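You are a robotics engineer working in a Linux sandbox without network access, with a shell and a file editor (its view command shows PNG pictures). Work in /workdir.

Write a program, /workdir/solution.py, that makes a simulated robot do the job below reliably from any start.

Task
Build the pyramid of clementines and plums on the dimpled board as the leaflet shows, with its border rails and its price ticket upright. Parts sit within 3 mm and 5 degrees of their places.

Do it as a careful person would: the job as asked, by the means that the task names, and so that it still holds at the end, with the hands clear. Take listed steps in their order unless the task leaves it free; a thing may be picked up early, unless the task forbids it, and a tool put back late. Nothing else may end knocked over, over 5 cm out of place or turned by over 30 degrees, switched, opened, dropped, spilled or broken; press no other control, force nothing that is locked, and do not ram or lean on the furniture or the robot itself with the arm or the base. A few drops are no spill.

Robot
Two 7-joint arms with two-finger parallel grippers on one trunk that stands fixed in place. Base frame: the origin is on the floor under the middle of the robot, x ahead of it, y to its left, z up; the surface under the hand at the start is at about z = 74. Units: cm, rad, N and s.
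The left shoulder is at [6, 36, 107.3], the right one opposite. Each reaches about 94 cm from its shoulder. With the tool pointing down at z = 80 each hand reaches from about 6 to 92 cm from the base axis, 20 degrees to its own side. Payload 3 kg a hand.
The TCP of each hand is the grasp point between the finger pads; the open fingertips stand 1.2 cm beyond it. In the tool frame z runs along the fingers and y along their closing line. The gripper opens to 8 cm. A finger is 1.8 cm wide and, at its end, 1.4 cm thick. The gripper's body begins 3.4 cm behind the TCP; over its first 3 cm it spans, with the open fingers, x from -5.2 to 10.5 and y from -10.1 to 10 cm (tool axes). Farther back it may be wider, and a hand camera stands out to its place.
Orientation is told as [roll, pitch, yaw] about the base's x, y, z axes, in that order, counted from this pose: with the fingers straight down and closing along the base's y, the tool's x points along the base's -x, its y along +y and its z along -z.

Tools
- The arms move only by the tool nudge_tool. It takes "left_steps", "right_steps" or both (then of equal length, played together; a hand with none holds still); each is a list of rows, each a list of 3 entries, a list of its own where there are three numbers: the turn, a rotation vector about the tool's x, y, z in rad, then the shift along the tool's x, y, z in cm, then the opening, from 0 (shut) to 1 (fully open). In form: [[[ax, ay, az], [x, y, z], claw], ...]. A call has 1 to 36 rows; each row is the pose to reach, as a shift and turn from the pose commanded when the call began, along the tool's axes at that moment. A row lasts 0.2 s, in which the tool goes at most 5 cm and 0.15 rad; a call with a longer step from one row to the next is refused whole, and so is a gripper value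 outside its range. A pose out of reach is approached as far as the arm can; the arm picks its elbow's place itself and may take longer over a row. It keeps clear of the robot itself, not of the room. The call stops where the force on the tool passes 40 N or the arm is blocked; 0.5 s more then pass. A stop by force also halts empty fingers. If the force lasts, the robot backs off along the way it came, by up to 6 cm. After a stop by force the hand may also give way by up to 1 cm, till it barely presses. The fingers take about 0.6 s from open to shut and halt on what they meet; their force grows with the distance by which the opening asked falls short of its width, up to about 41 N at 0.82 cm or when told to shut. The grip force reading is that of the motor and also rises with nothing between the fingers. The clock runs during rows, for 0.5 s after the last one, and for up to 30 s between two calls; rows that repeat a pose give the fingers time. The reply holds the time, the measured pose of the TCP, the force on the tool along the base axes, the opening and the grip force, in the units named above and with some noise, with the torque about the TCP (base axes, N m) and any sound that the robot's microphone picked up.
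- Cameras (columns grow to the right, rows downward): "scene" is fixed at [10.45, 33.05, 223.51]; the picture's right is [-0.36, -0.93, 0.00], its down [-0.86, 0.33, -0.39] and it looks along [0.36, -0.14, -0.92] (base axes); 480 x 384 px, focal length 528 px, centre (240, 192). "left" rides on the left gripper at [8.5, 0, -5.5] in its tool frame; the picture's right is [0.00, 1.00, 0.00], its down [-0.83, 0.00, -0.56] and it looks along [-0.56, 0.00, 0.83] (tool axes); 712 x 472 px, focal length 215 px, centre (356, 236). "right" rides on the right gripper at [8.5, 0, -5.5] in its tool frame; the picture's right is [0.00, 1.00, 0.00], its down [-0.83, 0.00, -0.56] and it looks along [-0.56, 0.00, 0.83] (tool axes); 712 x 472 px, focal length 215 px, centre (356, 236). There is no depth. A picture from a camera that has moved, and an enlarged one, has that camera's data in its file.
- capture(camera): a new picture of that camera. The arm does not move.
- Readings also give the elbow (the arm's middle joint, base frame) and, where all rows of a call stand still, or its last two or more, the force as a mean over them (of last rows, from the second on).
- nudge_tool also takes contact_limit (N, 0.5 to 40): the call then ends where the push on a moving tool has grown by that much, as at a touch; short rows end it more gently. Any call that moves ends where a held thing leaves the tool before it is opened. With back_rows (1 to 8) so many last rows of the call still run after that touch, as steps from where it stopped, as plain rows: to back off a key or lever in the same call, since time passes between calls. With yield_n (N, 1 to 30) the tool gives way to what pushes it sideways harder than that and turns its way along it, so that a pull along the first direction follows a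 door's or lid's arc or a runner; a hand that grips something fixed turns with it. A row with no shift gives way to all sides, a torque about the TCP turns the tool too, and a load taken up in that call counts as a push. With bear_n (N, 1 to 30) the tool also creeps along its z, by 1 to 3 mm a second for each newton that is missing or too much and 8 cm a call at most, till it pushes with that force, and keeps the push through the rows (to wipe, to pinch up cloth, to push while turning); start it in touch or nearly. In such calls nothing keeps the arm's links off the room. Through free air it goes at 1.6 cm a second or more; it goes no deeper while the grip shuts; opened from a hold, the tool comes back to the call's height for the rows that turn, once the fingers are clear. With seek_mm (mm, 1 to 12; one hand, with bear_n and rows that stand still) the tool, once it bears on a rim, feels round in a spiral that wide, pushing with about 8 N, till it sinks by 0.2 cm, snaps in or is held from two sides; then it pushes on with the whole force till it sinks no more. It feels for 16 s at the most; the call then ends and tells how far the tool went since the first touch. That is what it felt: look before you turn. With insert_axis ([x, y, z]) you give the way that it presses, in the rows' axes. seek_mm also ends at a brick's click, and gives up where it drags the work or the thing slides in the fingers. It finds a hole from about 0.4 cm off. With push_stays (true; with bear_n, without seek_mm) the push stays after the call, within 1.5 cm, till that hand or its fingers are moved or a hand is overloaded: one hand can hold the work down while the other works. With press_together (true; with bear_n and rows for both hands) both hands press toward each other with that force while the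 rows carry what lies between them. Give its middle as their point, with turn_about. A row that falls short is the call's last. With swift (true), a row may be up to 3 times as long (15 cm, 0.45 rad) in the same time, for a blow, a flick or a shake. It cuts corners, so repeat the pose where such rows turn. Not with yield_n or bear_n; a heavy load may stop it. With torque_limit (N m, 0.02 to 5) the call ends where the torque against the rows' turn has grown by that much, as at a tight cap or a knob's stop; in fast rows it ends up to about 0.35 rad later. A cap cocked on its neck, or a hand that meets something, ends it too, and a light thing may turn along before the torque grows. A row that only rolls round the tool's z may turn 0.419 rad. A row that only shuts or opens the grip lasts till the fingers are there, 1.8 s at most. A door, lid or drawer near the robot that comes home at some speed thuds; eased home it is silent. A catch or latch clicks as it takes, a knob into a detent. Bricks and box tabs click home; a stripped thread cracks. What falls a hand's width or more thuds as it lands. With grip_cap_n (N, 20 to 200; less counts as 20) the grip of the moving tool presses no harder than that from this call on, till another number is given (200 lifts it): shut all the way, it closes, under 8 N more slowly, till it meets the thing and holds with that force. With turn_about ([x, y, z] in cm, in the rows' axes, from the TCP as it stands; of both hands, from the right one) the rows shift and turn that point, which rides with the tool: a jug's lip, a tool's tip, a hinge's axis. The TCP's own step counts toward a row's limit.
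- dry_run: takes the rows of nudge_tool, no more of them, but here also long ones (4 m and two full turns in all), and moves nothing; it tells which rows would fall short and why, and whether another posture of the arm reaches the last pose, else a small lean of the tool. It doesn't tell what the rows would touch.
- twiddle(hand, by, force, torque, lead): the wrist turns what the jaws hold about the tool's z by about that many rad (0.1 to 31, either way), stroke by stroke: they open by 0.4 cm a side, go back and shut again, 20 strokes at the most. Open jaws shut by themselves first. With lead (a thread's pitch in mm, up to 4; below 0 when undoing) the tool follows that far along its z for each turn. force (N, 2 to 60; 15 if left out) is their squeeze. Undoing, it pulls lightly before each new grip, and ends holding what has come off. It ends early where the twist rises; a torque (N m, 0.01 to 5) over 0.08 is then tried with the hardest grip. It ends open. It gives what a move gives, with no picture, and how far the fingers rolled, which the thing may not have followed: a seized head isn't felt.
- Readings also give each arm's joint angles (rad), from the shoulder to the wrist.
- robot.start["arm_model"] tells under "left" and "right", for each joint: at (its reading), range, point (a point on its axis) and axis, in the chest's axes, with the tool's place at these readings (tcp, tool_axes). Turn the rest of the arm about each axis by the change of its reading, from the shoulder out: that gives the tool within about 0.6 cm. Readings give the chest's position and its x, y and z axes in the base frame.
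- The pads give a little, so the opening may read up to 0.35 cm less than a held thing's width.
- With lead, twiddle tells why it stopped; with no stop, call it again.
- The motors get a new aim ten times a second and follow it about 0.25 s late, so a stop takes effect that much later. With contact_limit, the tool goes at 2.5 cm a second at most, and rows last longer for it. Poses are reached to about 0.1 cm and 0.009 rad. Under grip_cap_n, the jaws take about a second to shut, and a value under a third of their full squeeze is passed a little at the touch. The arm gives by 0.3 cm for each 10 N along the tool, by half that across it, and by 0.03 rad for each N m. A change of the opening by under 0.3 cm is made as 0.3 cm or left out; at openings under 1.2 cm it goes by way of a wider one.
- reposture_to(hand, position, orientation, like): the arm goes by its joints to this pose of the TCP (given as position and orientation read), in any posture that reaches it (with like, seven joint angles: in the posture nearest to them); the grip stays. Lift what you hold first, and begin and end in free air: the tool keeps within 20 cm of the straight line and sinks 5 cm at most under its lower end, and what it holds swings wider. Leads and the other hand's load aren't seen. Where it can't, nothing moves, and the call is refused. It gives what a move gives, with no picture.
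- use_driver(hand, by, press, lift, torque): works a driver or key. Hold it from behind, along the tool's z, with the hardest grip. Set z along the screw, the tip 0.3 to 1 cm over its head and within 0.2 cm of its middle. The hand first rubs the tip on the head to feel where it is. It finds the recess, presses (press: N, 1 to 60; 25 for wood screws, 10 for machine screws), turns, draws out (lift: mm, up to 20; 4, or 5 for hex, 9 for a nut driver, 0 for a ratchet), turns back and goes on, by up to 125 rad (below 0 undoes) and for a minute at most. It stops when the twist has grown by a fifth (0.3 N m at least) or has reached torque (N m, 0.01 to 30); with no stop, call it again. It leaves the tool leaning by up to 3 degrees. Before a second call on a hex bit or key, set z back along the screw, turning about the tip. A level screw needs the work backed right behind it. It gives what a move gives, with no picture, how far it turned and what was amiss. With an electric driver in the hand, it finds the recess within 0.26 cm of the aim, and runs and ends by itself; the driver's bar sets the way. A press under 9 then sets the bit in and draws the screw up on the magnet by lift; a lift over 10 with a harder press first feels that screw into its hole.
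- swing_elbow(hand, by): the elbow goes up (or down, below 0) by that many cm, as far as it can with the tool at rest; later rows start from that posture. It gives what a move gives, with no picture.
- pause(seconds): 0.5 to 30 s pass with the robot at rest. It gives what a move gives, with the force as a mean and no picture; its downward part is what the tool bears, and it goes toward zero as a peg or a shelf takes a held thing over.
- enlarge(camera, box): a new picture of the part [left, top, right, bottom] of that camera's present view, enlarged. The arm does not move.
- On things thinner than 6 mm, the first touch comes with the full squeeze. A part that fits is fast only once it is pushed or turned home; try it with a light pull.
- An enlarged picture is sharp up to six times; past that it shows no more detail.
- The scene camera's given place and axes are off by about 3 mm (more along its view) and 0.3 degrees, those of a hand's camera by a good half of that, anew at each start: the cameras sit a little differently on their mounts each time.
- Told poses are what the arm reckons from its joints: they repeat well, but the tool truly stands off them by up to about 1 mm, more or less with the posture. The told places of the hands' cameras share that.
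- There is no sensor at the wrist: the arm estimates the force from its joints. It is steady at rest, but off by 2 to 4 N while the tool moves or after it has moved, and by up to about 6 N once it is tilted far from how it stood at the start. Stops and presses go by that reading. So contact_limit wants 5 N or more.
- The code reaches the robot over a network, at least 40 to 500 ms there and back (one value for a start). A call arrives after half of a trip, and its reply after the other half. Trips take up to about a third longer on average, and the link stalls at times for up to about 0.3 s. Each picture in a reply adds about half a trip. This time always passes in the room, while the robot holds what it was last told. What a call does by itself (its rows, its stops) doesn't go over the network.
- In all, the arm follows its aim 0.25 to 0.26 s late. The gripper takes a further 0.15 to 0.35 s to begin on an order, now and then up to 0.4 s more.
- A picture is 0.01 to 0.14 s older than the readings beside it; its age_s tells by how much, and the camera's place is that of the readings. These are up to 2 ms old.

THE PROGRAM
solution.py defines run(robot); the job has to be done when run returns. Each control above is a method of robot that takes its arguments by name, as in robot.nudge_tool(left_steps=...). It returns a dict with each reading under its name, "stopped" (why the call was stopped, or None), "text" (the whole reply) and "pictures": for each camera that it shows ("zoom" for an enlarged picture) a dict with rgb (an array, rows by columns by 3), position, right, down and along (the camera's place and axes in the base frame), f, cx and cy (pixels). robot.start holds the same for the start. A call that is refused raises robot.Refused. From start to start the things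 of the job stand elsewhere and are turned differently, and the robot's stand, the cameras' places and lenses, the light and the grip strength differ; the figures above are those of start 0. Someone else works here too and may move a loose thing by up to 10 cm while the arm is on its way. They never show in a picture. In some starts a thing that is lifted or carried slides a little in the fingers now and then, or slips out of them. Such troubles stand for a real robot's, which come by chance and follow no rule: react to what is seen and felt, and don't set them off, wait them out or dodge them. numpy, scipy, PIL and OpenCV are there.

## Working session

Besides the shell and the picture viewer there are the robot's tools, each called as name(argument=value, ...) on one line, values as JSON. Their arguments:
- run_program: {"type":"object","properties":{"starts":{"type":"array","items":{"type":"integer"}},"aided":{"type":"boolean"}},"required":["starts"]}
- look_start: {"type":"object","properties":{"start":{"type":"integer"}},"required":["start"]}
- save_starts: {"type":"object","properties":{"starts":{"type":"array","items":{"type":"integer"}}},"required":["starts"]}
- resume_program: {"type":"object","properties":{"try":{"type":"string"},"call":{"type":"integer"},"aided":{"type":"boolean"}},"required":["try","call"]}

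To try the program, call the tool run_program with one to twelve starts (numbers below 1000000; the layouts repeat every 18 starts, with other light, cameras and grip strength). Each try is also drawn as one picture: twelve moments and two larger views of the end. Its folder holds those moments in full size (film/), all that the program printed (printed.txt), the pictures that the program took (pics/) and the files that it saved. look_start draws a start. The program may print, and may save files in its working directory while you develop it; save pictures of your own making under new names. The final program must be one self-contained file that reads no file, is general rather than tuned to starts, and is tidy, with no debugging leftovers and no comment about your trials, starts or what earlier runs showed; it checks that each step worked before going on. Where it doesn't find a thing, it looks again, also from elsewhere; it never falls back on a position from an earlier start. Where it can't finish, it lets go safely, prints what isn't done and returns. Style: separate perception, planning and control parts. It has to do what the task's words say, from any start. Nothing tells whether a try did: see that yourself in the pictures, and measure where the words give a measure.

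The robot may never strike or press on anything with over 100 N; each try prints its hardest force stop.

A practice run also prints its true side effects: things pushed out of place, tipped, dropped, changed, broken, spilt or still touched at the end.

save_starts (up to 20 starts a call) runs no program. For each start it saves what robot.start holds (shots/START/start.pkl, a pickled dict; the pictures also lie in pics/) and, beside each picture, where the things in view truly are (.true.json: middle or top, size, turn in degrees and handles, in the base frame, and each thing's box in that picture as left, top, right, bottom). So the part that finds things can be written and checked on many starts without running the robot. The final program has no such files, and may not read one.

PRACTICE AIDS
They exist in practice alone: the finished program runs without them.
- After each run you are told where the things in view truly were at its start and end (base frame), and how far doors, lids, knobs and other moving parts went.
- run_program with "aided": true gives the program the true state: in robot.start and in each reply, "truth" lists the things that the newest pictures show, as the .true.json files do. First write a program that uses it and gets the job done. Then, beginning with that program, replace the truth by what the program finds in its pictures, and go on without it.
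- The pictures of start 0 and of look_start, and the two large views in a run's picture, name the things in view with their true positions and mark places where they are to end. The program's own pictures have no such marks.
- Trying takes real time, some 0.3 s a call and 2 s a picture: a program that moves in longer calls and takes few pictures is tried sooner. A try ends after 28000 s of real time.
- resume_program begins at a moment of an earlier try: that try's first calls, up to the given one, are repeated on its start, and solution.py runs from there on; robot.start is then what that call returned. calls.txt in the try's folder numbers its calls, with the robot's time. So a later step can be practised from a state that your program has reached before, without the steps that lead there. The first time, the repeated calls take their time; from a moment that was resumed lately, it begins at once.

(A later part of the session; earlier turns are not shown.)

```bash
cd /workdir && cat src/e_plan.py
```

```text
# ======================================================================================================
# Planning: stances of the hand, the room around the arm, and routes
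# ======================================================================================================
# A stance is (x, y, z, yaw, lean x, lean y): fingers down, turned by yaw, then pointing towards the lean.
# A side is 1 for the left arm and -1 for the right one.

def stance_axes(stances):
    stances = np.asarray(stances, float)
    return turn(stances[..., 5:6] * X - stances[..., 4:5] * Y) @ turn(stances[..., 3:4] * Z) @ FINGERS_DOWN


def stance_pose(stance):
    return Pose(stance[:3], stance_axes(stance))


def bearing(side, points):
    return np.arctan2(points[..., 1] - side * SHOULDER[1], points[..., 0] - SHOULDER[0])


def stance_of(side, pose):
    """The stance of a tool pose, with the yaw as the wrist gets there."""
    lean = unit(pose.R[:2, 2]) * np.arccos(np.clip(-pose.R[2, 2], -1, 1))
    yaw = Pose(pose.p, turn([-lean[1], lean[0], 0]) @ pose.R @ FINGERS_DOWN).yaw
    middle = bearing(side, pose.p) + side * WRIST_TURN.mean()
    return np.array([*pose.p, middle + wrap(yaw - middle), *lean])


def moved(stances, shift):
    return stances + np.concatenate(np.broadcast_arrays(shift, np.zeros(3)), -1)


def drawn_back(stances, distance):
    return moved(stances, -distance * stance_axes(stances)[..., 2])


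def between(a, b, step, turn_step):
    """Stances from just after a up to b."""
    count = int(max(norm(b[:3] - a[:3]) / step, norm(b[3:] - a[3:]) / turn_step)) + 1
    return a + np.outer(np.arange(1, count + 1) / count, b - a)


def arm_balls(side, stances):
    """The wrist's middle, and the centres and radii of balls that cover the wrist and the forearm."""
    tcp, along = stances[:, :3], stance_axes(stances)[:, :, 2]
    ahead = unit((tcp - WRIST_BACK * along - SHOULDER * [1, side, 1]) * [1, 1, 0])
    forearm = unit(ahead - 0.5 * Z)
    across = unit(forearm - along * (forearm * along).sum(-1, keepdims=True))
    wrist, inwards = tcp - WRIST_BACK * along - WRIST_ASIDE * across, side * np.cross(along, across)
    balls = [(tcp - back * along, 4.6) for back in (12.5, 15, 17.5, 20, 23, 26)]
    balls += [(wrist + 4.4 * across, 5.0), (wrist, 5.6), (wrist + 4 * inwards, 5.6), (wrist + 8 * inwards, 5.4),
              (wrist + 7 * inwards - 7 * forearm, 5.0), (wrist - 16 * forearm, 7.0)]
    return wrist, np.stack([centre for centre, _ in balls], 1), np.array([radius for _, radius in balls])


def ease(side, stances):
    """1 or more where the arm is at ease, falling to 0 at the end of its reach."""
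    stretch = norm(arm_balls(side, stances)[0] - SHOULDER * [1, side, 1])
    twist = side * (stances[:, 3] - bearing(side, stances))
    return np.min([(stretch - STRETCH[0]) / 3, (STRETCH[1] - stretch) / 2,
                   (twist - WRIST_TURN[0]) / 0.3, (WRIST_TURN[1] - twist) / 0.3], axis=0)


def strain(side, stances):
    spare = ease(side, stances)
    return np.where(spare < 0, np.inf, ramp(spare, 1, 0))


def crowding_of(share):
    """0 with a full share of the berth, growing as it shrinks, and fast once a touch is likely."""
    return 5 * np.maximum(1 - share, 0) ** 2 + 60 * np.maximum(0.15 - share, 0)


class Space:
    """What the arm has to keep clear of, each solid with the berth that it should be given."""

    FAR = 4.0

    def __init__(self, table, things):
        depth, width = TABLE_HALF
        room = [(Box.span(both(99), both(99), (-9, 0)), 1.4), (Box.span((depth, 99), both(99), (0, 99)), 1.4)]
        for side in (-1, 1):
            room += [(Box.span((-depth - 15, depth), (side * (width + 2), side * 99), (0, 12)), 1.6),
                     (Box.span((depth - 16, depth), (side * (width + 1), side * 99), (0, 30)), 1.6)]
        self.obstacles = [(solid.placed(table.pose), berth) for solid, berth in room]
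        for thing in things:
            berth = 1.6 if thing.kind == "leaflet" else 0.5 if thing.place or thing.kind == "board" else 0.9
            self.obstacles += [(solid, berth) for solid in thing.solids]
        self.table, self.things = table, things
        self.leaflet = next(thing for thing in things if thing.kind == "leaflet")

    def gaps(self, side, stances, gap, load=(), obstacles=None):
        """The distance, for each stance and each obstacle, of the arm and of the solids in its hand."""
        boxes = finger_solids(gap) + HAND_BODY + HAND_FITTINGS + [part for part in load if isinstance(part, Box)]
        parts = boxes + [part for part in load if isinstance(part, Ball)]
        wire = np.concatenate([box.wire(0.7) for box in boxes])
        tcp, axes = stances[:, :3], stance_axes(stances)
        _, centres, radii = arm_balls(side, stances)
        middle = tcp - 5 * axes[:, :, 2]
        span = norm(wire + 5 * Z).max() + self.FAR
        gaps = []
        for solid, _ in obstacles or self.obstacles:
            least = np.minimum((solid.distance(centres) - radii).min(1), self.FAR)
            near = solid.distance(middle) < span
            if near.any():
                probes, radius = solid.probes()
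                probes = (probes - tcp[near, None]) @ axes[near]
                found = [part.distance(probes).min(1) - radius for part in parts]
                if isinstance(solid, Box):
                    turned = axes[near].transpose(0, 2, 1)
                    found.append(solid.distance(tcp[near, None] + wire @ turned).min(1))
                    found += [solid.distance(tcp[near] + ball.centre @ turned) - ball.radius for ball in parts[len(boxes):]]
                least[near] = np.minimum(least[near], np.min(found, axis=0))
            gaps.append(least)
        return np.stack(gaps, 1)

    def crowding(self, side, stances, gap, load=()):
        return crowding_of((self.gaps(side, stances, gap, load) / [berth for _, berth in self.obstacles]).min(1))

    def near_wall(self, side, a, b, gap, load=()):
        return self.gaps(side, between(a, b, 1.5, 0.1), gap, load, self.obstacles[1:2]).min() < 2.0

    def route(self, side, start, goal, gap, load=()):
        """Stances that lead to the goal over the things on the table, or None."""
        goods = Box.span(both(99), both(99), (0, 5.7)).placed(self.table.pose)
        obstacles = self.obstacles + [(goods, 0.3)]
        berths = 1.0 + np.array([berth for _, berth in obstacles])
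        ends = np.array([start, goal])
        end_gaps = self.gaps(side, ends, gap, load, obstacles)
        nodes = np.concatenate([ends, self.detours(side, start), self.detours(side, goal)])
        nodes = nodes[np.isfinite(strain(side, nodes)) | (np.arange(len(nodes)) < 2)]
        costs = norm((nodes[:, None] - nodes) * [1, 1, 1.3, 8, 15, 15]) + 0.5

        def shortfall(stances):
            gaps = self.gaps(side, stances, gap, load, obstacles)
            way = norm(stances[:, None, :3] - ends[:, :3])[..., None]
            wanted = np.minimum(berths, (end_gaps + 0.12 * way - 0.1).min(1))
            needed = np.minimum(0.3 * berths, (np.minimum(end_gaps, 0.5) + 0.04 * way - 0.15).min(1))
            return np.where((gaps < needed).any(1), np.inf, np.maximum(wanted - gaps, 0).max(1))

        blocked = 2 + np.flatnonzero(np.isinf(shortfall(nodes[2:])))
        costs[blocked] = costs[:, blocked] = np.inf
        checked = set()
        while True:
            total, before = dijkstra(costs, indices=1, return_predecessors=True)
            if not np.isfinite(total[0]):
                return None
            chain = [0]
            while chain[-1] != 1:
                chain.append(before[chain[-1]])
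            legs = [leg for leg in zip(chain, chain[1:]) if leg not in checked]
            if not legs:
                return nodes[chain[1:]]
            for a, b in legs:
                stances = between(nodes[a], nodes[b], 1.2, 0.1)
                beyond = np.isinf(strain(side, stances[3:])).any()
                costs[a, b] = costs[b, a] = np.inf if beyond else costs[a, b] + 40 * shortfall(stances).max()
                checked |= {(a, b), (b, a)}

    def detours(self, side, stance):
        """Stances above, beside and short of a stance, which lead round the leaflet and the shoulder and over the pyramid."""
        x, y, _ = self.leaflet.pose.into(stance[:3])
        aside = (0, 4 * np.sign(y), 9 * np.sign(y)) if x > -14 and abs(y) > LEAFLET_HALF - 5 else (0,)
        shifts = [self.leaflet.pose.R @ (back, out, 0) for out in aside for back in {-0.25 * abs(out), min(-14 - x, 0)}]
        outwards = (stance[:3] - SHOULDER * [1, side, 1]) * [1, 1, 0]
        shifts += [unit(outwards) * out for out in (4, 8) if norm(outwards) < 36]
        nodes = [moved(stance, shift + Z * rise) for shift in shifts for rise in (0, 1.2, 3.5, 7, 12)]
        return np.array([node for node in nodes if (node != stance).any()] + [drawn_back(stance, 6)])

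    def way_out(self, point):
        """The step by which a hand above a point gets out into the open."""
        x, y, _ = self.leaflet.pose.into(point)
        return self.leaflet.pose.R @ (-1.0, 5.0 * np.sign(y), 1.0) if x > -3 else self.leaflet.pose.R @ (-2.0, 0, 3.0)


# ======================================================================================================
# Planning: how to take a part and how to put it down
# ======================================================================================================

HALF_TURN = Pose.level(0, 0, 0, np.pi)
FRUIT_DEPTH = 0.5
APPROACH = 4.5
HOPELESS = 16.0
LONGEST_PULL = 4.2
SKIM = 0.7
MEETING_POINT, HANDS_APART = np.array([46.0, 0.0, 98.0]), {"green rail": 8.2, "white rail": 8.2, "ticket": 5.8}


class Move:
    """A stance at which the fingers open to gap or shut from it; hold is the part's pose in the tool frame.
    The way leads there; from its last stance, the gate, the hand looks at its work.  It may drag the part to an end."""

    def __init__(self, stance, way, gap, hold, cost, end=None):
        self.stance, self.way, self.gate, self.end = stance, way, way[-1], end
        self.gap, self.hold, self.cost = gap, hold, cost


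def best_stance(space, side, stances, costs, gap, bound=np.inf):
    """The index and cost of the best stance under the bound, with the room on the way in and out counted in."""
    stations = [(stances, 1.0), (drawn_back(stances, APPROACH), 0.4), (moved(stances, Z * APPROACH), 0.3),
                (drawn_back(stances, APPROACH / 2), 0.2)]
    costs = costs + np.max([strain(side, station) for station, _ in stations], axis=0)
    best, order = None, np.argsort(costs)
    for first in range(0, len(order), 32):
        batch = order[first:first + 32]
        for station, weight in stations:
            batch = batch[costs[batch] < bound]
            if len(batch):
                costs[batch] += weight * space.crowding(side, station[batch], gap)
        if len(batch) and costs[batch].min() < bound:
            best = batch[np.argmin(costs[batch])]
            bound = costs[best]
    return best, bound


def preference(now, failed=()):
    """The cost of stances: for turning away from the present one, and for being like those that failed."""
    def cost(stances):
        change = norm(stances[:, 3:] - now[3:])
        likeness = sum(ramp(norm((stances - stance) * [0.1, 0.1, 0.1, 1, 2, 2]), 0.7, 0.2) for stance in failed)
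        return 0.12 * change + 0.2 * (change > 0.06) + 1.5 * likeness
    return cost


def attitudes(first_yaw, leans, ways):
    """Rows of (yaw, lean x, lean y) all round."""
    leans = [(0, 0)] + [lean * np.array([np.cos(way), np.sin(way)]) for lean in np.radians(leans)
                        for way in first_yaw + np.arange(ways) * 2 * np.pi / ways]
    return np.array([[yaw, *lean] for yaw in wrap(first_yaw, np.pi / 12) + degrees(-270, 270, 15) for lean in leans])


def round_stances(centre, rows, inside):
    """Stances of these attitudes that bring the point inside, of the tool frame, to the centre."""
    stances = np.column_stack([np.tile(centre, (len(rows), 1)), rows])
    return moved(stances, -(stance_axes(stances) @ np.asarray(inside)[..., None])[..., 0])


def plan_fruit_take(space, side, fruit, bias, last=None):
    """Takes the best of a grid of attitudes.  In a tight corner, the best of several parts of the grid are
    reshaped for more room.  last is an earlier plan to start from."""
    middle = Z * FRUIT_DEPTH

    def best_of(rows, gap, price, bound):
        stances = round_stances(fruit.pose.p, rows, middle)
        costs = price + 2 * norm(rows[:, 1:]) + bias(stances)
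        best, cost = best_stance(space, side, stances, costs, gap, bound)
        return None if best is None else Move(stances[best], [drawn_back(stances[best], APPROACH)], gap, Pose(middle), cost)

    if last:
        move = best_of(last.stance[None, 3:], last.gap, 0, 2.0) if len(last.way) == 1 else thread_in(space, side, fruit, last)
        if move and move.cost < max(last.cost + 2, 2.0):
            return move
    grid = attitudes(0.0, (12, 24, 35), 8)
    move = best_of(grid, 7.2, 0, 1.5) or best_of(grid, 5.9, 0.6, 1.8)
    if move:
        return move
    sector = np.floor(grid[:, 0] / np.radians(45))
    seeds = filter(None, (best_of(grid[sector == k], 7.2, 0, 200) for k in np.unique(sector)))
    for seed in sorted(seeds, key=lambda seed: seed.cost)[:5]:
        option = thread_in(space, side, fruit, seed)
        option.cost += bias(option.stance[None])[0]
        if option.cost < (move.cost if move else HOPELESS):
            move = option
        if move and move.cost < 3.0:
            break
    return move


def thread_in(space, side, fruit, seed):
    """Reshapes a way to a fruit for the most room.  The unknowns are the hand's attitude, the fruit's place between
    the fingers, and how far the gate lies off the straight way back."""
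    gap, way_out = FULL_GAP - 0.1, space.way_out(fruit.pose.p)
    obstacles = space.obstacles + [(fruit.solids[0], 0.6)]
    berths = np.array([berth for _, berth in obstacles])
    usual, scales = np.array([0, 0, 0, 0, 0, FRUIT_DEPTH] + [0] * 6), np.array([9, .5, .5, .4, 2, .6, 5, 5, 4, .7, .5, .5])
    low = np.array([-9, -1.1, -1.1, -0.3, -1.1, 0.1, -4, -4, -2, -1, -1, -1])
    high = np.array([9, 1.1, 1.1, 0.3, 1.1, 0.7, 4, 4, 2, 1, 1, 1])

    def stations(rows):
        grips = round_stances(fruit.pose.p, rows[:, :3], rows[:, 3:6])
        gates = drawn_back(grips, APPROACH) + rows[:, 6:]
        return np.stack([grips + share * (gates - grips) for share in np.linspace(0, 1, 5)]
                        + [moved(gates, share * way_out) for share in (0.3, 0.6, 1.0)], 1)

    def shares(rows):
        """The share of each berth that is kept at each station, by the arm and by the fruit on its way out."""
        stances = stations(rows).reshape(-1, 6)
        kept = space.gaps(side, stances, gap, obstacles=obstacles) / berths
        centres = stances[:, :3] + stance_axes(stances)[:, :, 2] * FRUIT_DEPTH
        carried = [(solid.distance(centres) - FRUIT_R + 0.5) / 0.9 for solid, _ in space.obstacles[1:]]
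        return np.column_stack([kept, np.min(carried, axis=0), 0.3 + ease(side, stances)]).reshape(len(rows), -1)

    def misfit(rows):
        return np.column_stack([np.maximum(1 - shares(rows), 0) ** 2, 0.25 * (rows - usual) / scales])

    def slopes(row):
        values = misfit(row + np.vstack([np.zeros(12), np.diag(scales * 2e-3)]))
        return (values[1:] - values[0]).T / (scales * 2e-3)

    row = np.array([*seed.stance[3:], *seed.hold.p, *(seed.gate - drawn_back(seed.stance, APPROACH))])
    row = least_squares(lambda r: misfit(r[None])[0], np.clip(row, low + 1e-3, high - 1e-3), slopes, (low, high),
                        x_scale=np.minimum(scales, 1), ftol=3e-3, max_nfev=30).x
    way = stations(row[None])[0]
    cost = 1.0 + 2 * norm(row[1:3]) + crowding_of(shares(row[None]).min()) + strain(side, way).max()
    return Move(way[0], [way[-1], way[4]], gap, Pose(row[3:6]), cost)


def plank_hold(shift, height, pitch):
    return Pose((-shift, 0, height), turn(Y * np.radians(pitch)) @ FINGERS_DOWN).inv()


def plank_holds(kind, roll=0):
    """Ways to hold a rail or the ticket, each with its price: shifted along it, higher, pitched about the closing line.
    The best ones give the camera a view of a rail's end.  One that has rolled over must leave room for the other hand."""
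    if kind == "ticket" and roll:
        heights, shifts, pitches = (FINGER_TIP,), (HANDS_APART[kind] / 2,), (0,)
    elif kind == "ticket":
        heights, shifts, pitches = (TICKET_TOP - 0.3,), (0, -1.2, 1.2), (0, -10, 10, -20, 20)
    elif roll:
        heights, shifts, pitches = height_of(kind, roll) + np.array([-0.2, 0.1]), (6.5, 5.3, 4.1), (0,)
    else:
        heights, shifts, pitches = (RAIL_TOP - 0.35, RAIL_TOP), (1.5, 0.3, 3.5, -1.8, -3.5, -5.5), (0, -12, 12, -24, 24)
    holds = [(plank_hold(shift, height, pitch), 0.3 * (j + k) + abs(pitch) / 12)
             for j, height in enumerate(heights) for k, shift in enumerate(shifts) for pitch in pitches]
    return sorted(holds, key=lambda option: option[1])


def plank_stances(side, pose, hold):
    return np.array([stance_of(side, end @ hold.inv()) for end in (pose, pose @ HALF_TURN)])


def plan_plank_take(space, side, plank, target, bias):
    """A rail or the ticket has to be taken in such a way that it can then be put at the target, unless it changes hands.
    For a flat ticket the fingertips go right down to what it lies on, so the room is judged a little above that."""
    move, pose = None, plank.pose.levelled() if plank.flat else plank.pose
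    for hold, price in plank_holds(plank.kind, plank.roll):
        if price >= (move.cost if move else HOPELESS):
            break
        put = None if plank.roll else plan_put(space, side, plank, hold, target, bias)
        later, stances = put.cost if put else 0, plank_stances(side, pose, hold)
        for spare, extra in ((2.0, 0), (1.2, 0.2), (0.7, 0.6)) if put or plank.roll else ():
            costs, gap = price + extra + later + bias(stances), plank.width + spare
            best, cost = best_stance(space, side, moved(stances, Z * SKIM * plank.flat), costs, gap,
                                     move.cost if move else 2 * HOPELESS)
            if best is not None and cost - later < HOPELESS:
                move = Move(stances[best], [moved(stances[best], Z * APPROACH)], gap, hold, cost)
    return move


def plan_take(space, side, thing, target, bias, last=None):
    """The space is that without the thing."""
    if thing.kind in FRUITS:
        return plan_fruit_take(space, side, thing, bias, last)
    return plan_plank_take(space, side, thing, target, bias)


def plan_put(space, side, thing, hold, target, bias):
    """How to put down a part that is held so.  Where the fingers have no room, a fruit is let go a little higher."""
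    gap, hover = max(thing.width + 0.7, 2.2), 2.8 if thing.kind == "ticket" else APPROACH
    if thing.kind in FRUITS:
        stances = round_stances(target.p, attitudes(target.yaw, (16,), 8), hold.p)
        drops = np.repeat((0.1, 0.4, 0.7, 1.0, 1.4, 1.9, 2.4), len(stances))
        stances = moved(np.tile(stances, (7, 1)), np.outer(drops, Z))
        costs = drops + 1.5 * norm(stances[:, 4:])
    else:
        stances, costs = plank_stances(side, target.shifted(Z * SKIM * thing.flat), hold), 0
    best, cost = best_stance(space, side, stances, costs + bias(stances), gap, HOPELESS)
    return None if best is None else Move(stances[best], [moved(stances[best], Z * hover)], gap, hold, cost)


def plan_hand_over(side, plank):
    """The hands meet at a right angle, with their cameras turned away from each other.  Returns the stance of the
    hand that gives the plank, the move of the one that takes it, and the roll that the plank has for that one."""
    options, height = [], plank.width
    hold = plank_hold(HANDS_APART[plank.kind] + plank.hold.p[0], height - 0.35, 0)
    for yaw in (0, np.pi):
        give = round_stances(MEETING_POINT, [(-side * yaw, 0, -side * np.pi / 4)], plank.hold.out(Z * plank.height / 2))[0]
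        take = round_stances(MEETING_POINT, [(side * (np.pi - yaw), 0, side * np.pi / 4)], hold.out(Z * height / 2))[0]
        _, y, z = ((stance_pose(take) @ hold).inv() @ stance_pose(give) @ plank.hold @ rolled(plank.kind, plank.roll)).R[:, 2]
        move = Move(take, [drawn_back(take, 20), drawn_back(take, APPROACH)], RAIL_TOP + 2.5, hold, -z)
        options.append((give, move, round(np.arctan2(-y, z) / (np.pi / 2)) % 4))
    return min(options, key=lambda option: round(option[1].cost))


def plan_pull(table, leaflet, board, places, limit):
    """The shift of the board away from the leaflet that gives the hand room at those of the places that need it."""
    space, away = Space(table, [leaflet]), -leaflet.pose.R[:, 0]
    pulls = np.arange(0, max(limit, 0) + 0.01, 0.1)
    costs = 0.1 * pulls + 0.5 * (pulls > 0)
    for place in (place for place in places if place.kind not in FRUITS):
        options = [space.crowding(side, moved(stance, np.outer(pulls, away)), WIDTH[place.kind] + 0.8)
                   for side in (1, -1) for stance in plank_stances(side, board.pose @ place.pose, plank_holds(place.kind)[0][0])]
        costs += np.min(options, axis=0)
    return away * pulls[np.argmin(costs)]


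def roomier_pose(space, side, ticket, holder):
    """The pose, a short pull and a slight turn away, in which the ticket would be easiest to take."""
    def free(pose):
        return all(Thing("holder", pose @ ticket.pose.inv() @ holder.pose).gap_to(other) > min(holder.gap_to(other), 1.0) - 0.2
                   for other in space.things)

    def cost(pose):
        holds = plank_holds("ticket")
        stances = np.concatenate([plank_stances(side, pose, hold) for hold, _ in holds])
        costs = np.repeat([price for _, price in holds], 2) + 0.1 * norm(pose.p - ticket.pose.p)
        return best_stance(space, side, stances, costs, 1.5)[1] + abs(wrap(pose.yaw - ticket.pose.yaw))

    poses = [ticket.pose.shifted(turn(Z * way) @ space.leaflet.pose.R[:, 0] * pull) @ Pose.level(0, 0, 0, angle)
             for way in degrees(90, 270, 30) for pull in (2.0, LONGEST_PULL - 0.4) for angle in degrees(-22, 22, 11)]
    return min(filter(free, poses), key=cost, default=ticket.pose)


def plan_swivel(space, side, ticket, holder, bias):
    """The hand is too wide for a ticket that stands close along the wall or half behind the leaflet.  Shut askew on it,
    or on its very end, the fingers can draw it with its holder to where there is room.  The space is that without the two."""
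    end, crowded = roomier_pose(space, side, ticket, holder), Space(space.table, space.things + [ticket])
    grips = [(shift, pitch, degrees(-70, 70, 10), 6.5) for shift in (0, -2, 2) for pitch in (0, -7, 7, -15, 15, -30, 30)]
    grips += [(shift, pitch, degrees(-10, 10, 10), 2.4) for shift in (-3.1, 3.1) for pitch in range(-40, 41, 8)]
    move = None
    for (shift, pitch, skews, gap), flip in itertools.product(grips, (Pose(), HALF_TURN)):
        hold = plank_hold(shift, TICKET_TOP - 0.3, pitch)
        straight, last = ticket.pose @ flip @ hold.inv(), stance_of(side, end @ flip @ hold.inv())
        stances = np.array([stance_of(side, Pose(straight.p, turn(Z * skew) @ straight.R)) for skew in skews])
        load = [solid.placed(hold @ flip @ ticket.pose.inv()) for solid in holder.solids]
        room = np.min([space.gaps(side, stances + share * (last - stances), 1.0, load, space.obstacles[1:]).min(1)
                       for share in (0, 0.3, 0.6, 1)], axis=0)
        costs = crowding_of(room / 1.2) + strain(side, last[None]) + np.abs(stances[:, 3] - last[3]) + abs(pitch) / 30
        best, cost = best_stance(crowded, side, stances, costs + bias(stances), gap, move.cost if move else HOPELESS)
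        if best is not None:
            move = Move(stances[best], [moved(stances[best], Z * APPROACH)], gap, hold, cost, last)
    return move


def plan_slide(space, side, ticket, tray_share, bias):
    """A flat ticket that is propped up or lies in a corner is drawn, under the tips of the shut fingers, to where it lies
    level with room around it.  It cannot be drawn up onto a tray that it does not lean on.  The space is that without it."""
    start, hold = ticket.pose.levelled(), plank_holds("ticket", ticket.roll)[0][0]
    outline, around = (np.insert(patch(both(TICKET_HALF[0] + margin / 4), both(TICKET_TOP / 2 + margin), 0.5), 2, 0, axis=1)
                       for margin in (0, 2.0))
    on_table = ticket.pose.out(outline)[:, 2].max() < TABLE_Z + TRAY_TOP / 2

    def room(points):
        points = points * [1, 1, 0] + Z * (TABLE_Z + 0.8)
        return np.array([solid.distance(points).min() for solid, _ in space.obstacles[1:]])

    def cost(shift):
        way = np.concatenate([start.out(outline) + share * shift for share in (0.25, 0.5, 0.75, 1)])
        squeeze = np.minimum(room(start.out(outline)), 0.5) - room(way)
        share = tray_share(start.out(around) + shift)
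        if squeeze.max() > 0.3 or on_table and tray_share(way) > 0.1 or space.table.pose.into(way)[:, 0].min() < -TABLE_HALF[0]:
            return np.inf
        end = Pose((*(start.p + shift)[:2], TABLE_Z + round(share) * TRAY_TOP + SKIM), start.R)
        grip = best_stance(space, side, plank_stances(side, end, hold), np.zeros(2), TICKET_TOP + 2.0)[1]
        return min(grip, 2 * HOPELESS) + 40 * min(share, 1 - share) + 0.15 * norm(shift)

    shift = min((turn(Z * way) @ X * distance for way in degrees(0, 330, 30) for distance in (2.5, 5, 7.5, 10)), key=cost)
    rows = attitudes(0.0, (12, 24), 8)
    stances = round_stances(ticket.pose.out(Z * ticket.height) + 1.2 * unit(shift), rows, Z * FINGER_TIP)
    costs = 3 * norm(rows[:, 1:]) + bias(stances) + space.crowding(side, moved(stances, shift + Z * 2 * SKIM), 0.0)
    best, _ = best_stance(space, side, moved(stances, Z * 2 * SKIM), costs, 0.0, HOPELESS)
    if best is None or np.isinf(cost(shift)):
        return None
    return Move(stances[best], [moved(stances[best], Z * APPROACH)], 0.0, None, 0.0, moved(stances[best], shift))
```

```bash
cd /workdir && cat dev/hooks.py dev/mkdrop.py dev/build.py dev/digest.sh dev/last.sh; ls runs/028_start42/state_* | head -30; grep -n "hand over" runs/*/log.txt | cut -c1-150 | head -20
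```

```text
# ---- development hooks ----
import pickle as _pk, os as _os
np.set_printoptions(precision=2, suppress=True, linewidth=250)
_S = {"t": 0.0, "n": 0}
RESTORE = None
def note(*a):
    print("[%d %.0f]" % (_S["n"], _S["t"]), *[round(float(x), 2) if isinstance(x, (float, np.floating)) else x for x in a])
def show(m):
    return "%s yaw %d lean %s gap %.1f hold %s cost %.2f" % (m.stance[:3], np.degrees(m.stance[3]), np.degrees(m.stance[4:]).round(), m.gap, m.hold.p, m.cost)
def trace(arm, reply, goal):
    _S["t"] = reply["t"]
    extra = [l for l in reply["text"].split("\n") if any(w in l for w in ("reach", "ound", "heard"))]
    if reply["stopped"] or extra:
        note("   !", arm.name, (reply["stopped"] or "").replace("the force on the tool ", "").split("hand): ")[-1][:60], [e[:160] for e in extra], "off", arm.pose.p - goal.p, "F", reply[arm.name+"_contact_force"], "gap", arm.gap)
_M = {1: [], -1: []}
def mounts(arm, view):
    m = CAMERA_MOUNT.inv() @ arm.pose.inv() @ view.told
    _M[arm.side].append([*(arm.pose.inv() @ view.told).p, *np.degrees(rotation_vector(m.R))])
def checkpoint(job):
    T = job.scene.things
    d = dict(table=(job.scene.table.pose.p, job.scene.table.pose.R), cams=[(a.camera.offset, a.camera.balance) for a in job.arms],
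             things=[(t.kind, t.pose.p, t.pose.R, PLACES.index(t.place) if t.place else None) for t in T], n=_S["n"], t=_S["t"],
             rolls=[t.roll for t in T], vac=[(v.p, v.R) for v in job.vacated], pulled=job.pulled, last=job.scene.last_seen)
    _pk.dump(d, open("state_%03d.pkl" % _S["n"], "wb"))
    note("== placed", len(job.scene.placed()), "setbacks", job.setbacks, "missing", job.scene.missing())
def restore(job):
    if not RESTORE:
        return False
    d = _pk.loads(RESTORE); s = job.scene
    _S["n"] = d["n"]
    s.table = Thing("table", Pose(*d["table"])); s.things = []
    for k, p, R, pl in d["things"]:
        t = Thing(k, Pose(p, R)); t.place = None if pl is None else PLACES[pl]; s.things.append(t)
    for t, r in zip(s.things, d.get("rolls", [])): t.roll = r
    s.leaflet = [t for t in s.things if t.kind == "leaflet"][0]; s.board = [t for t in s.things if t.kind == "board"][0]
    job.vacated = [Pose(*v) for v in d.get("vac", [])]; job.pulled = d.get("pulled", 0); s.last_seen = d.get("last")
    for a, (o, b) in zip(job.arms, d["cams"]):
        a.camera.offset, a.camera.balance = o, b
        a.opening = a.gap / 8
    return True
class _Counted:
    def __init__(s, r): s.r = r; s.start = r.start; s.Refused = r.Refused
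    def __getattr__(s, k):
        f = getattr(s.r, k)
        def g(**kw):
            _S["n"] += 1
            return f(**kw)
        return g
_run = run
def run(robot):
    import sys
    out = sys.stdout; sys.stdout = open("log.txt", "w", buffering=1)
    try:
        _run(_Counted(robot))
        for k in _M:
            if _M[k]: print("mount", np.median(_M[k], 0), np.std(_M[k], 0))
    finally:
        sys.stdout.close(); sys.stdout = out
        L = open("log.txt").read().split("\n")
        print("\n".join([l[:90] for l in L if any(w in l for w in ("lost", "no route"))][:3] + [l[:100] for l in L if l.startswith(("Not", "The"))]))

    print("SUMMARY", _S["n"], "calls", round(_S["t"]), "s")
_look, _init = Arm.look, Job.__init__
_J = []
def _job_init(self, robot):
    _init(self, robot); _J.append(self)
def _dump_look(arm):
    view = _look(arm); s = _J[-1].scene
    if s.board:
        d = dict(table=(s.table.pose.p, s.table.pose.R), cams=[(a.camera.offset, a.camera.balance) for a in _J[-1].arms], n=_S["n"], arm=arm.name, gap=arm.gap,
                 things=[(t.kind, t.pose.p, t.pose.R, PLACES.index(t.place) if t.place else None) for t in s.things],
                 rolls=[t.roll for t in s.things], last=s.last_seen, holds=[t.hold and (t.hold.p, t.hold.R) for t in s.things])
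        with open("looks.pkl", "ab") as f: _pk.dump(d, f)
    return view
Arm.look, Job.__init__ = _dump_look, _job_init
import sys
kind,dx,dy,dz,dyaw,lx,ly=sys.argv[1],*map(float,sys.argv[2:8])
open('/tmp/drop.py','w').write(f'''
_take = Job.take; _D = []
def _take_drop(self, arm, thing, target, move):
    ok = _take(self, arm, thing, target, move)
    if ok and thing.kind == {kind!r} and not _D:
        _D.append(1)
        arm.move([arm.stance + np.array([{dx}, {dy}, {dz}, np.radians({dyaw}), np.radians({lx}), np.radians({ly})])])
        arm.open(6.0); arm.move([moved(arm.stance, 3 * Z)]); arm.open(0.0)
        return self.still_holds(arm)
    return ok
Job.take = _take_drop
''')
import glob,sys
src=''.join(open(f).read() for f in sorted(glob.glob('/workdir/src/*.py')))+open('/workdir/dev/hooks.py').read()
for a in sys.argv[1:]:
    src+= '\nRESTORE=%r\n'%open(a,'rb').read() if a.endswith('.pkl') else '\n'+open(a).read()
compile(src,'s','exec'); open('/workdir/solution.py','w').write(src)
#!/bin/bash
# anomalies only
for r in "$@"; do echo "== $r"; grep -E "^\[[0-9 ]+\] +(lean|lowered|!|lost|grip failed|no route|pull [^ ]|find board)|^(Not|The)|setbacks [2-9]" /workdir/runs/$r/log.txt | grep -vE "pull \[-?0\. +-?0\. |find board (0.9|1.0|0.8)" | cut -c1-120 | head -${N:-14}; done
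#!/bin/bash
r=$(ls -d /workdir/runs/*_start$1 | tail -1); echo $r
grep -v "sits \(clem\|plum\|white\|green\)\|  board \|found \[\]\|^mount" $r/log.txt | sed 's/changed by as much as was asked; the commanded pose now lies/touch/' | cut -c1-${W:-130} | head -${2:-50}
runs/028_start42/state_025.pkl
runs/028_start42/state_042.pkl
runs/028_start42/state_054.pkl
runs/028_start42/state_058.pkl
runs/028_start42/state_075.pkl
runs/028_start42/state_090.pkl
runs/028_start42/state_106.pkl
runs/028_start42/state_122.pkl
runs/028_start42/state_138.pkl
runs/028_start42/state_153.pkl
runs/028_start42/state_169.pkl
runs/028_start42/state_186.pkl
runs/028_start42/state_202.pkl
runs/028_start42/state_222.pkl
runs/028_start42/state_237.pkl
runs/028_start42/state_254.pkl
runs/028_start42/state_270.pkl
runs/028_start42/state_286.pkl
runs/028_start42/state_302.pkl
runs/028_start42/state_321.pkl
runs/028_start42/state_338.pkl
runs/028_start42/state_360.pkl
runs/029_start44/log.txt:10:[378 769]  hand over 1 0 [48.85 -1.52 99.52] yaw 180 lean [ 0. 45.] gap 5.3 hold [-2.85  0.    4.65] cost -1.00
runs/031_start52/log.txt:23:[382 792]  hand over 1 0 [48.9  -1.52 99.52] yaw 180 lean [ 0. 45.] gap 5.3 hold [-2.9   0.    4.65] cost -1.00
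```

```bash
cd /workdir && cat dev/stop4.py; for s in 42 36 39; do grep -E "survey|seize (green|white)" runs/028_start$s/log.txt | cut -c1-150 | head -9; done
```

```text
_cp = checkpoint
def checkpoint(job):
    _cp(job)
    if len(job.scene.placed()) >= 4: raise Unable("test over")
[25 65] survey [59.88 11.12 74.  ] [69.73 10.92 74.  ] [53.4   9.83 74.  ] -74.86 missing 0
[25 65]  seize green rail [ 47.05 -18.24  76.8 ] yaw 90 lean [0. 0.] gap 2.7 hold [-0.3  0.   2.8] cost 3.49
[42 106]  seize green rail [43.93  8.82 79.  ] yaw -74 lean [0. 0.] gap 4.0 hold [-1.5  0.   2.8] cost 1.91
[54 134]  seize green rail [ 42.99 -20.87  76.45] yaw 92 lean [-0.  0.] gap 4.0 hold [-0.3   0.    2.45] cost 1.57
[60 163]  seize green rail [ 40.2  -26.63  76.45] yaw 92 lean [0. 0.] gap 4.0 hold [-0.3   0.    2.45] cost 1.57
[75 196]  seize white rail [ 56.57 -23.22  76.45] yaw 93 lean [0. 0.] gap 2.7 hold [-1.5   0.    2.45] cost 1.35
[90 230]  seize white rail [ 51.77 -21.31  76.45] yaw 89 lean [ 0. -0.] gap 4.0 hold [-1.5   0.    2.45] cost 0.46
[25 65] survey [69.89  7.13 74.  ] [79.27  6.08 74.  ] [63.59  8.09 74.  ] -92.72 missing 0
[25 65]  seize green rail [ 51.8  -26.97  76.8 ] yaw 96 lean [-0.  0.] gap 4.0 hold [-1.5  0.   2.8] cost 1.21
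[42 105]  seize green rail [54.27  9.98 78.98] yaw -92 lean [0. 0.] gap 4.0 hold [-1.5  0.   2.8] cost 1.99
[53 131]  seize green rail [ 57.98 -23.56  76.8 ] yaw 91 lean [0. 0.] gap 2.7 hold [-1.5  0.   2.8] cost 2.85
[69 168]  seize white rail [ 62.28 -22.82  76.8 ] yaw 90 lean [0. 0.] gap 2.7 hold [-1.5  0.   2.8] cost 3.14
[84 200]  seize white rail [ 66.4  -22.08  76.8 ] yaw 90 lean [0. 0.] gap 4.0 hold [-0.3  0.   2.8] cost 1.83
[31 95] survey [69.78  5.94 74.  ] [79.12  6.06 74.  ] [60.53  5.42 74.  ] 86.74 missing 0
[31 95]  seize green rail [ 51.8  -22.28  76.45] yaw 83 lean [0. 0.] gap 4.0 hold [-1.5   0.    2.45] cost 0.58
[47 132]  seize green rail [51.25  7.45 78.65] yaw -93 lean [0. 0.] gap 4.0 hold [-1.5   0.    2.45] cost 0.79
[58 159]  seize green rail [ 57.47 -22.06  76.8 ] yaw 88 lean [0. 0.] gap 2.7 hold [-1.5  0.   2.8] cost 4.30
[73 196]  seize white rail [ 61.56 -23.84  76.45] yaw 90 lean [0. 0.] gap 3.2 hold [-1.5   0.    2.45] cost 0.70
[89 228]  seize white rail [ 66.75 -22.5   76.45] yaw 87 lean [ 0. -0.] gap 4.0 hold [-1.5   0.    2.45] cost 0.49
```

```bash
cd /workdir && python3 dev/mkdrop.py "green rail" -5 0 3 0 -55 0 && cat /tmp/drop.py dev/stop4.py > /tmp/x.py && sed -i 's/placed()) >= 4/placed()) >= 2/' /tmp/x.py && python3 dev/build.py runs/028_start36/state_025.pkl /tmp/x.py
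```

```text
(no output)
```

resume_program(try="028_start36", call=25)

```text
start 36: the program ran to its end; ended at 681 s after 125 calls; force stops 0; side effects: py rail0 on the floor; picture: runs/032_start36/film.png
truly, at the start (base frame, cm): dimpled display board middle [62.3, 8.2, 76.7], turned -93.0 degrees; green border rail middle [51.6, -25.6, 75.4], turned -84.0 degrees; green border rail middle [57.9, -22.1, 75.4], turned -88.0 degrees; white border rail middle [62.3, -21.3, 75.4], turned -89.0 degrees; white border rail middle [66.4, -21.7, 75.4], turned -90.0 degrees; clementine middle [57.0, 46.3, 77.1], turned -161.0 degrees; clementine middle [57.0, 39.5, 77.1], turned -160.0 degrees; clementine middle [48.3, 40.0, 76.4], turned 46.0 degrees; clementine middle [48.5, 27.6, 76.4], turned -134.0 degrees; clementine middle [63.7, 46.2, 77.1], turned -71.0 degrees; clementine middle [48.9, 48.1, 76.4], turned 1.0 degrees; clementine middle [63.7, 32.6, 77.1], turned 57.0 degrees; clementine middle [63.8, 25.8, 77.1], turned -74.0 degrees; clementine middle [71.9, 56.8, 76.4], turned -7.0 degrees; clementine middle [89.5, 33.2, 76.4], turned 53.0 degrees; plum middle [85.9, -21.3, 76.4], turned -134.0 degrees
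truly, at the end (base frame, cm): dimpled display board middle [59.9, 8.2, 76.7], turned -92.0 degrees; green border rail middle [56.5, -38.5, 1.0], turned -67.0 degrees; green border rail middle [51.8, 8.6, 77.6], turned -92.0 degrees; white border rail middle [62.3, -21.3, 75.4], turned -89.0 degrees; white border rail middle [66.4, -21.7, 75.4], turned -90.0 degrees; clementine middle [57.0, 46.3, 77.1], turned -161.0 degrees; clementine middle [57.0, 39.5, 77.1], turned -160.0 degrees; clementine middle [48.3, 40.0, 76.4], turned 46.0 degrees; clementine middle [48.5, 27.6, 76.4], turned -134.0 degrees; clementine middle [63.7, 46.2, 77.1], turned -71.0 degrees; clementine middle [48.9, 48.1, 76.4], turned 1.0 degrees; clementine middle [63.7, 32.6, 77.1], turned 57.0 degrees; clementine middle [63.8, 25.8, 77.1], turned -74.0 degrees; clementine middle [71.9, 56.8, 76.4], turned -7.0 degrees; clementine middle [89.5, 33.2, 76.4], turned 53.0 degrees; plum middle [85.9, -21.3, 76.4], turned -134.0 degrees
[35 86] lost green rail [ 44.37 -25.53  85.76]
Not finished: no green rail was found.  Still to be placed: green rail, white rail, white rail, clem
SUMMARY 150 calls 681 s
```

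```bash
cd /workdir && dev/last.sh 36 70
```

```text
/workdir/runs/032_start36
[25 0] == placed 0 setbacks 0 missing 0
[25 0]  seize green rail [ 51.8  -26.97  76.8 ] yaw 96 lean [-0.  0.] gap 4.0 hold [-1.5  0.   2.8] cost 1.21
[28 72]   loose green rail 0.98 True [-0.04 -0.11 -0.  ]
[30 77]   gripped 1.94 24.9 [-0.01 -0.08  0.03]
[33 83]    ! right  ['heard: thud'] off [ 0.   -0.01  0.  ] F [3.4, 0.8, -1.4] gap 5.94
[35 86] lost green rail [ 44.37 -25.53  85.76]
[36 86] == placed 0 setbacks 1 missing 1
[64 267]  seize green rail [ 57.98 -23.56  76.8 ] yaw 91 lean [0. 0.] gap 2.7 hold [-1.5  0.   2.8] cost 3.37
[69 289]   loose green rail 1.0 True [-0.04 -0.07 -0.  ]
[71 294]   gripped 1.94 24.7 [ 0.01 -0.02  0.01]
[72 296]  put [ 0.  -9.4  2.2] [54.2   7.07 78.99] yaw 87 lean [0. 0.] gap 2.7 hold [-1.5  0.   2.8] cost 0.66
[76 302]   held 0.97 [-0.06 -0.08 -0.01] [-0.    0.09 -0.1 ]
[79 310]   held 1.0 [-0.01  0.02 -0.03] [-0.01 -0.01  0.06]
[79 310]   seated [-0.04  0.01 -0.01] 0.38
[82 313] == placed 1 setbacks 0 missing 1
[110 476] pull [-2.4  0.  -0. ]
[110 476]  seize green rail [54.29 10.08 79.  ] yaw -92 lean [0. 0.] gap 4.0 hold [-1.5  0.   2.8] cost 1.99
[116 499]   gripped 1.96 24.7 [-0.01  0.03 -0.05]
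[120 504] == placed 1 setbacks 1 missing 1
Not finished: no green rail was found.  Still to be placed: green rail, white rail, white rail, clementine, clementine, clementine
```

```bash
cd /workdir && python3 dev/mkdrop.py "green rail" 7 -20 2 0 -55 0 && cat /tmp/drop.py dev/stop4.py > /tmp/x.py && sed -i 's/placed()) >= 4/placed()) >= 2/' /tmp/x.py && python3 dev/build.py runs/028_start36/state_025.pkl /tmp/x.py
```

```text
(no output)
```

resume_program(try="028_start36", call=25)

```text
start 36: the program ran to its end; ended at 231 s after 70 calls; force stops 0; side effects: none; picture: runs/033_start36/film.png
truly, at the start (base frame, cm): dimpled display board middle [62.3, 8.2, 76.7], turned -93.0 degrees; green border rail middle [51.6, -25.6, 75.4], turned -84.0 degrees; green border rail middle [57.9, -22.1, 75.4], turned -88.0 degrees; white border rail middle [62.3, -21.3, 75.4], turned -89.0 degrees; white border rail middle [66.4, -21.7, 75.4], turned -90.0 degrees; clementine middle [57.0, 46.3, 77.1], turned -161.0 degrees; clementine middle [57.0, 39.5, 77.1], turned -160.0 degrees; clementine middle [48.3, 40.0, 76.4], turned 46.0 degrees; clementine middle [48.5, 27.6, 76.4], turned -134.0 degrees; clementine middle [63.7, 46.2, 77.1], turned -71.0 degrees; clementine middle [48.9, 48.1, 76.4], turned 1.0 degrees; clementine middle [63.7, 32.6, 77.1], turned 57.0 degrees; clementine middle [63.8, 25.8, 77.1], turned -74.0 degrees; clementine middle [71.9, 56.8, 76.4], turned -7.0 degrees; clementine middle [89.5, 33.2, 76.4], turned 53.0 degrees; plum middle [85.9, -21.3, 76.4], turned -134.0 degrees
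truly, at the end (base frame, cm): dimpled display board middle [60.0, 8.2, 76.7], turned -93.0 degrees; green border rail middle [51.8, 8.6, 77.6], turned 87.0 degrees; green border rail middle [70.5, 7.8, 77.6], turned -93.0 degrees; white border rail middle [62.3, -21.3, 75.4], turned -89.0 degrees; white border rail middle [66.4, -21.7, 75.4], turned -90.0 degrees; clementine middle [57.0, 46.3, 77.1], turned -161.0 degrees; clementine middle [57.0, 39.5, 77.1], turned -160.0 degrees; clementine middle [48.3, 40.0, 76.4], turned 46.0 degrees; clementine middle [48.5, 27.6, 76.4], turned -134.0 degrees; clementine middle [63.7, 46.2, 77.1], turned -71.0 degrees; clementine middle [48.9, 48.1, 76.4], turned 1.0 degrees; clementine middle [63.7, 32.6, 77.1], turned 57.0 degrees; clementine middle [63.8, 25.8, 77.1], turned -74.0 degrees; clementine middle [71.9, 56.8, 76.4], turned -7.0 degrees; clementine middle [89.5, 33.2, 76.4], turned 53.0 degrees; plum middle [85.9, -21.3, 76.4], turned -134.0 degrees
[35 86] lost green rail [ 56.43 -45.54  84.84]
Not finished: test over.  Still to be placed: white rail, white rail, clementine, clementine, clemen
SUMMARY 95 calls 231 s
```

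```bash
cd /workdir && dev/last.sh 36 70
```

```text
/workdir/runs/033_start36
[25 0] == placed 0 setbacks 0 missing 0
[25 0]  seize green rail [ 51.8  -26.97  76.8 ] yaw 96 lean [-0.  0.] gap 4.0 hold [-1.5  0.   2.8] cost 1.21
[28 72]   loose green rail 1.0 True [-0.06 -0.11 -0.  ]
[30 77]   gripped 1.94 25.0 [ 0.03 -0.02  0.06]
[35 86] lost green rail [ 56.43 -45.54  84.84]
[36 86] == placed 0 setbacks 1 missing 1
[39 96] found [('green rail', [55.5, -45.4, 74.0], 3)]
[39 96]  seize green rail [ 55.26 -38.91  76.1 ] yaw -87 lean [0. 0.] gap 4.8 hold [-6.5  0.   2.1] cost 1.46
[42 106]   loose green rail 0.99 True [-0.06 -0.12 -0.  ]
[44 111]   gripped 2.74 25.7 [-0.    0.   -0.03]
[46 112]   held 0.97 [0.02 0.08 0.02] [ 0.01 -0.14 -0.16]
[46 112]  hand over 1 0 [44.32  0.74 98.74] yaw 0 lean [  0. -45.] gap 5.3 hold [-1.68  0.    2.45] cost -1.00
[53 138]   gripped 1.96 25.2 [-0.    0.01  0.05]
[55 143]  put [ 0.  -9.4  2.2] [54.28 10.22 78.65] yaw -92 lean [0. 0.] gap 2.7 hold [-1.68  0.    2.45] cost 14.42
[59 158]   held 0.94 [-0.02 -0.01  0.  ] [0.03 0.09 0.06]
[62 165]   held 1.0 [-0.01  0.03 -0.  ] [ 0.01  0.18 -0.02]
[62 165]   seated [-0.03  0.06  0.11] 0.25
[65 168] == placed 1 setbacks 0 missing 0
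[65 168] pull [-2.4  0.  -0. ]
[65 168]  seize green rail [54.32 10.07 78.97] yaw -92 lean [0. 0.] gap 4.0 hold [-1.5  0.   2.8] cost 1.20
[70 176]   gripped 1.96 25.3 [-0.01  0.03 -0.04]
[74 181] == placed 1 setbacks 1 missing 0
[74 181]  seize green rail [ 57.98 -23.56  76.8 ] yaw 91 lean [0. 0.] gap 2.7 hold [-1.5  0.   2.8] cost 2.85
[78 194]   loose green rail 1.0 True [-0.07 -0.02 -0.  ]
[80 200]   gripped 1.94 24.8 [ 0.06 -0.03  0.04]
[81 201]  put [0.  9.4 2.2] [70.6   6.2  78.98] yaw 87 lean [0. 0.] gap 2.7 hold [-1.5  0.   2.8] cost 0.21
[85 208]   held 0.96 [-0.03 -0.04 -0.1 ] [ 0.01 -0.26 -0.05]
[87 215]   lowered [-0.12  0.05  0.09]
[88 215]   held 1.0 [-0.   -0.06  0.01] [-0.01  0.21  0.07]
[88 215]   seated [-0.04 -0.1   0.08] 0.15
[91 219] == placed 2 setbacks 0 missing 0
Not finished: test over.  Still to be placed: white rail, white rail, clementine, clementine, clementine, clementine, clementine, 
```

```bash
cd /workdir && python3 dev/build.py && cp -r src bak/src_034
```

```text
(no output)
```

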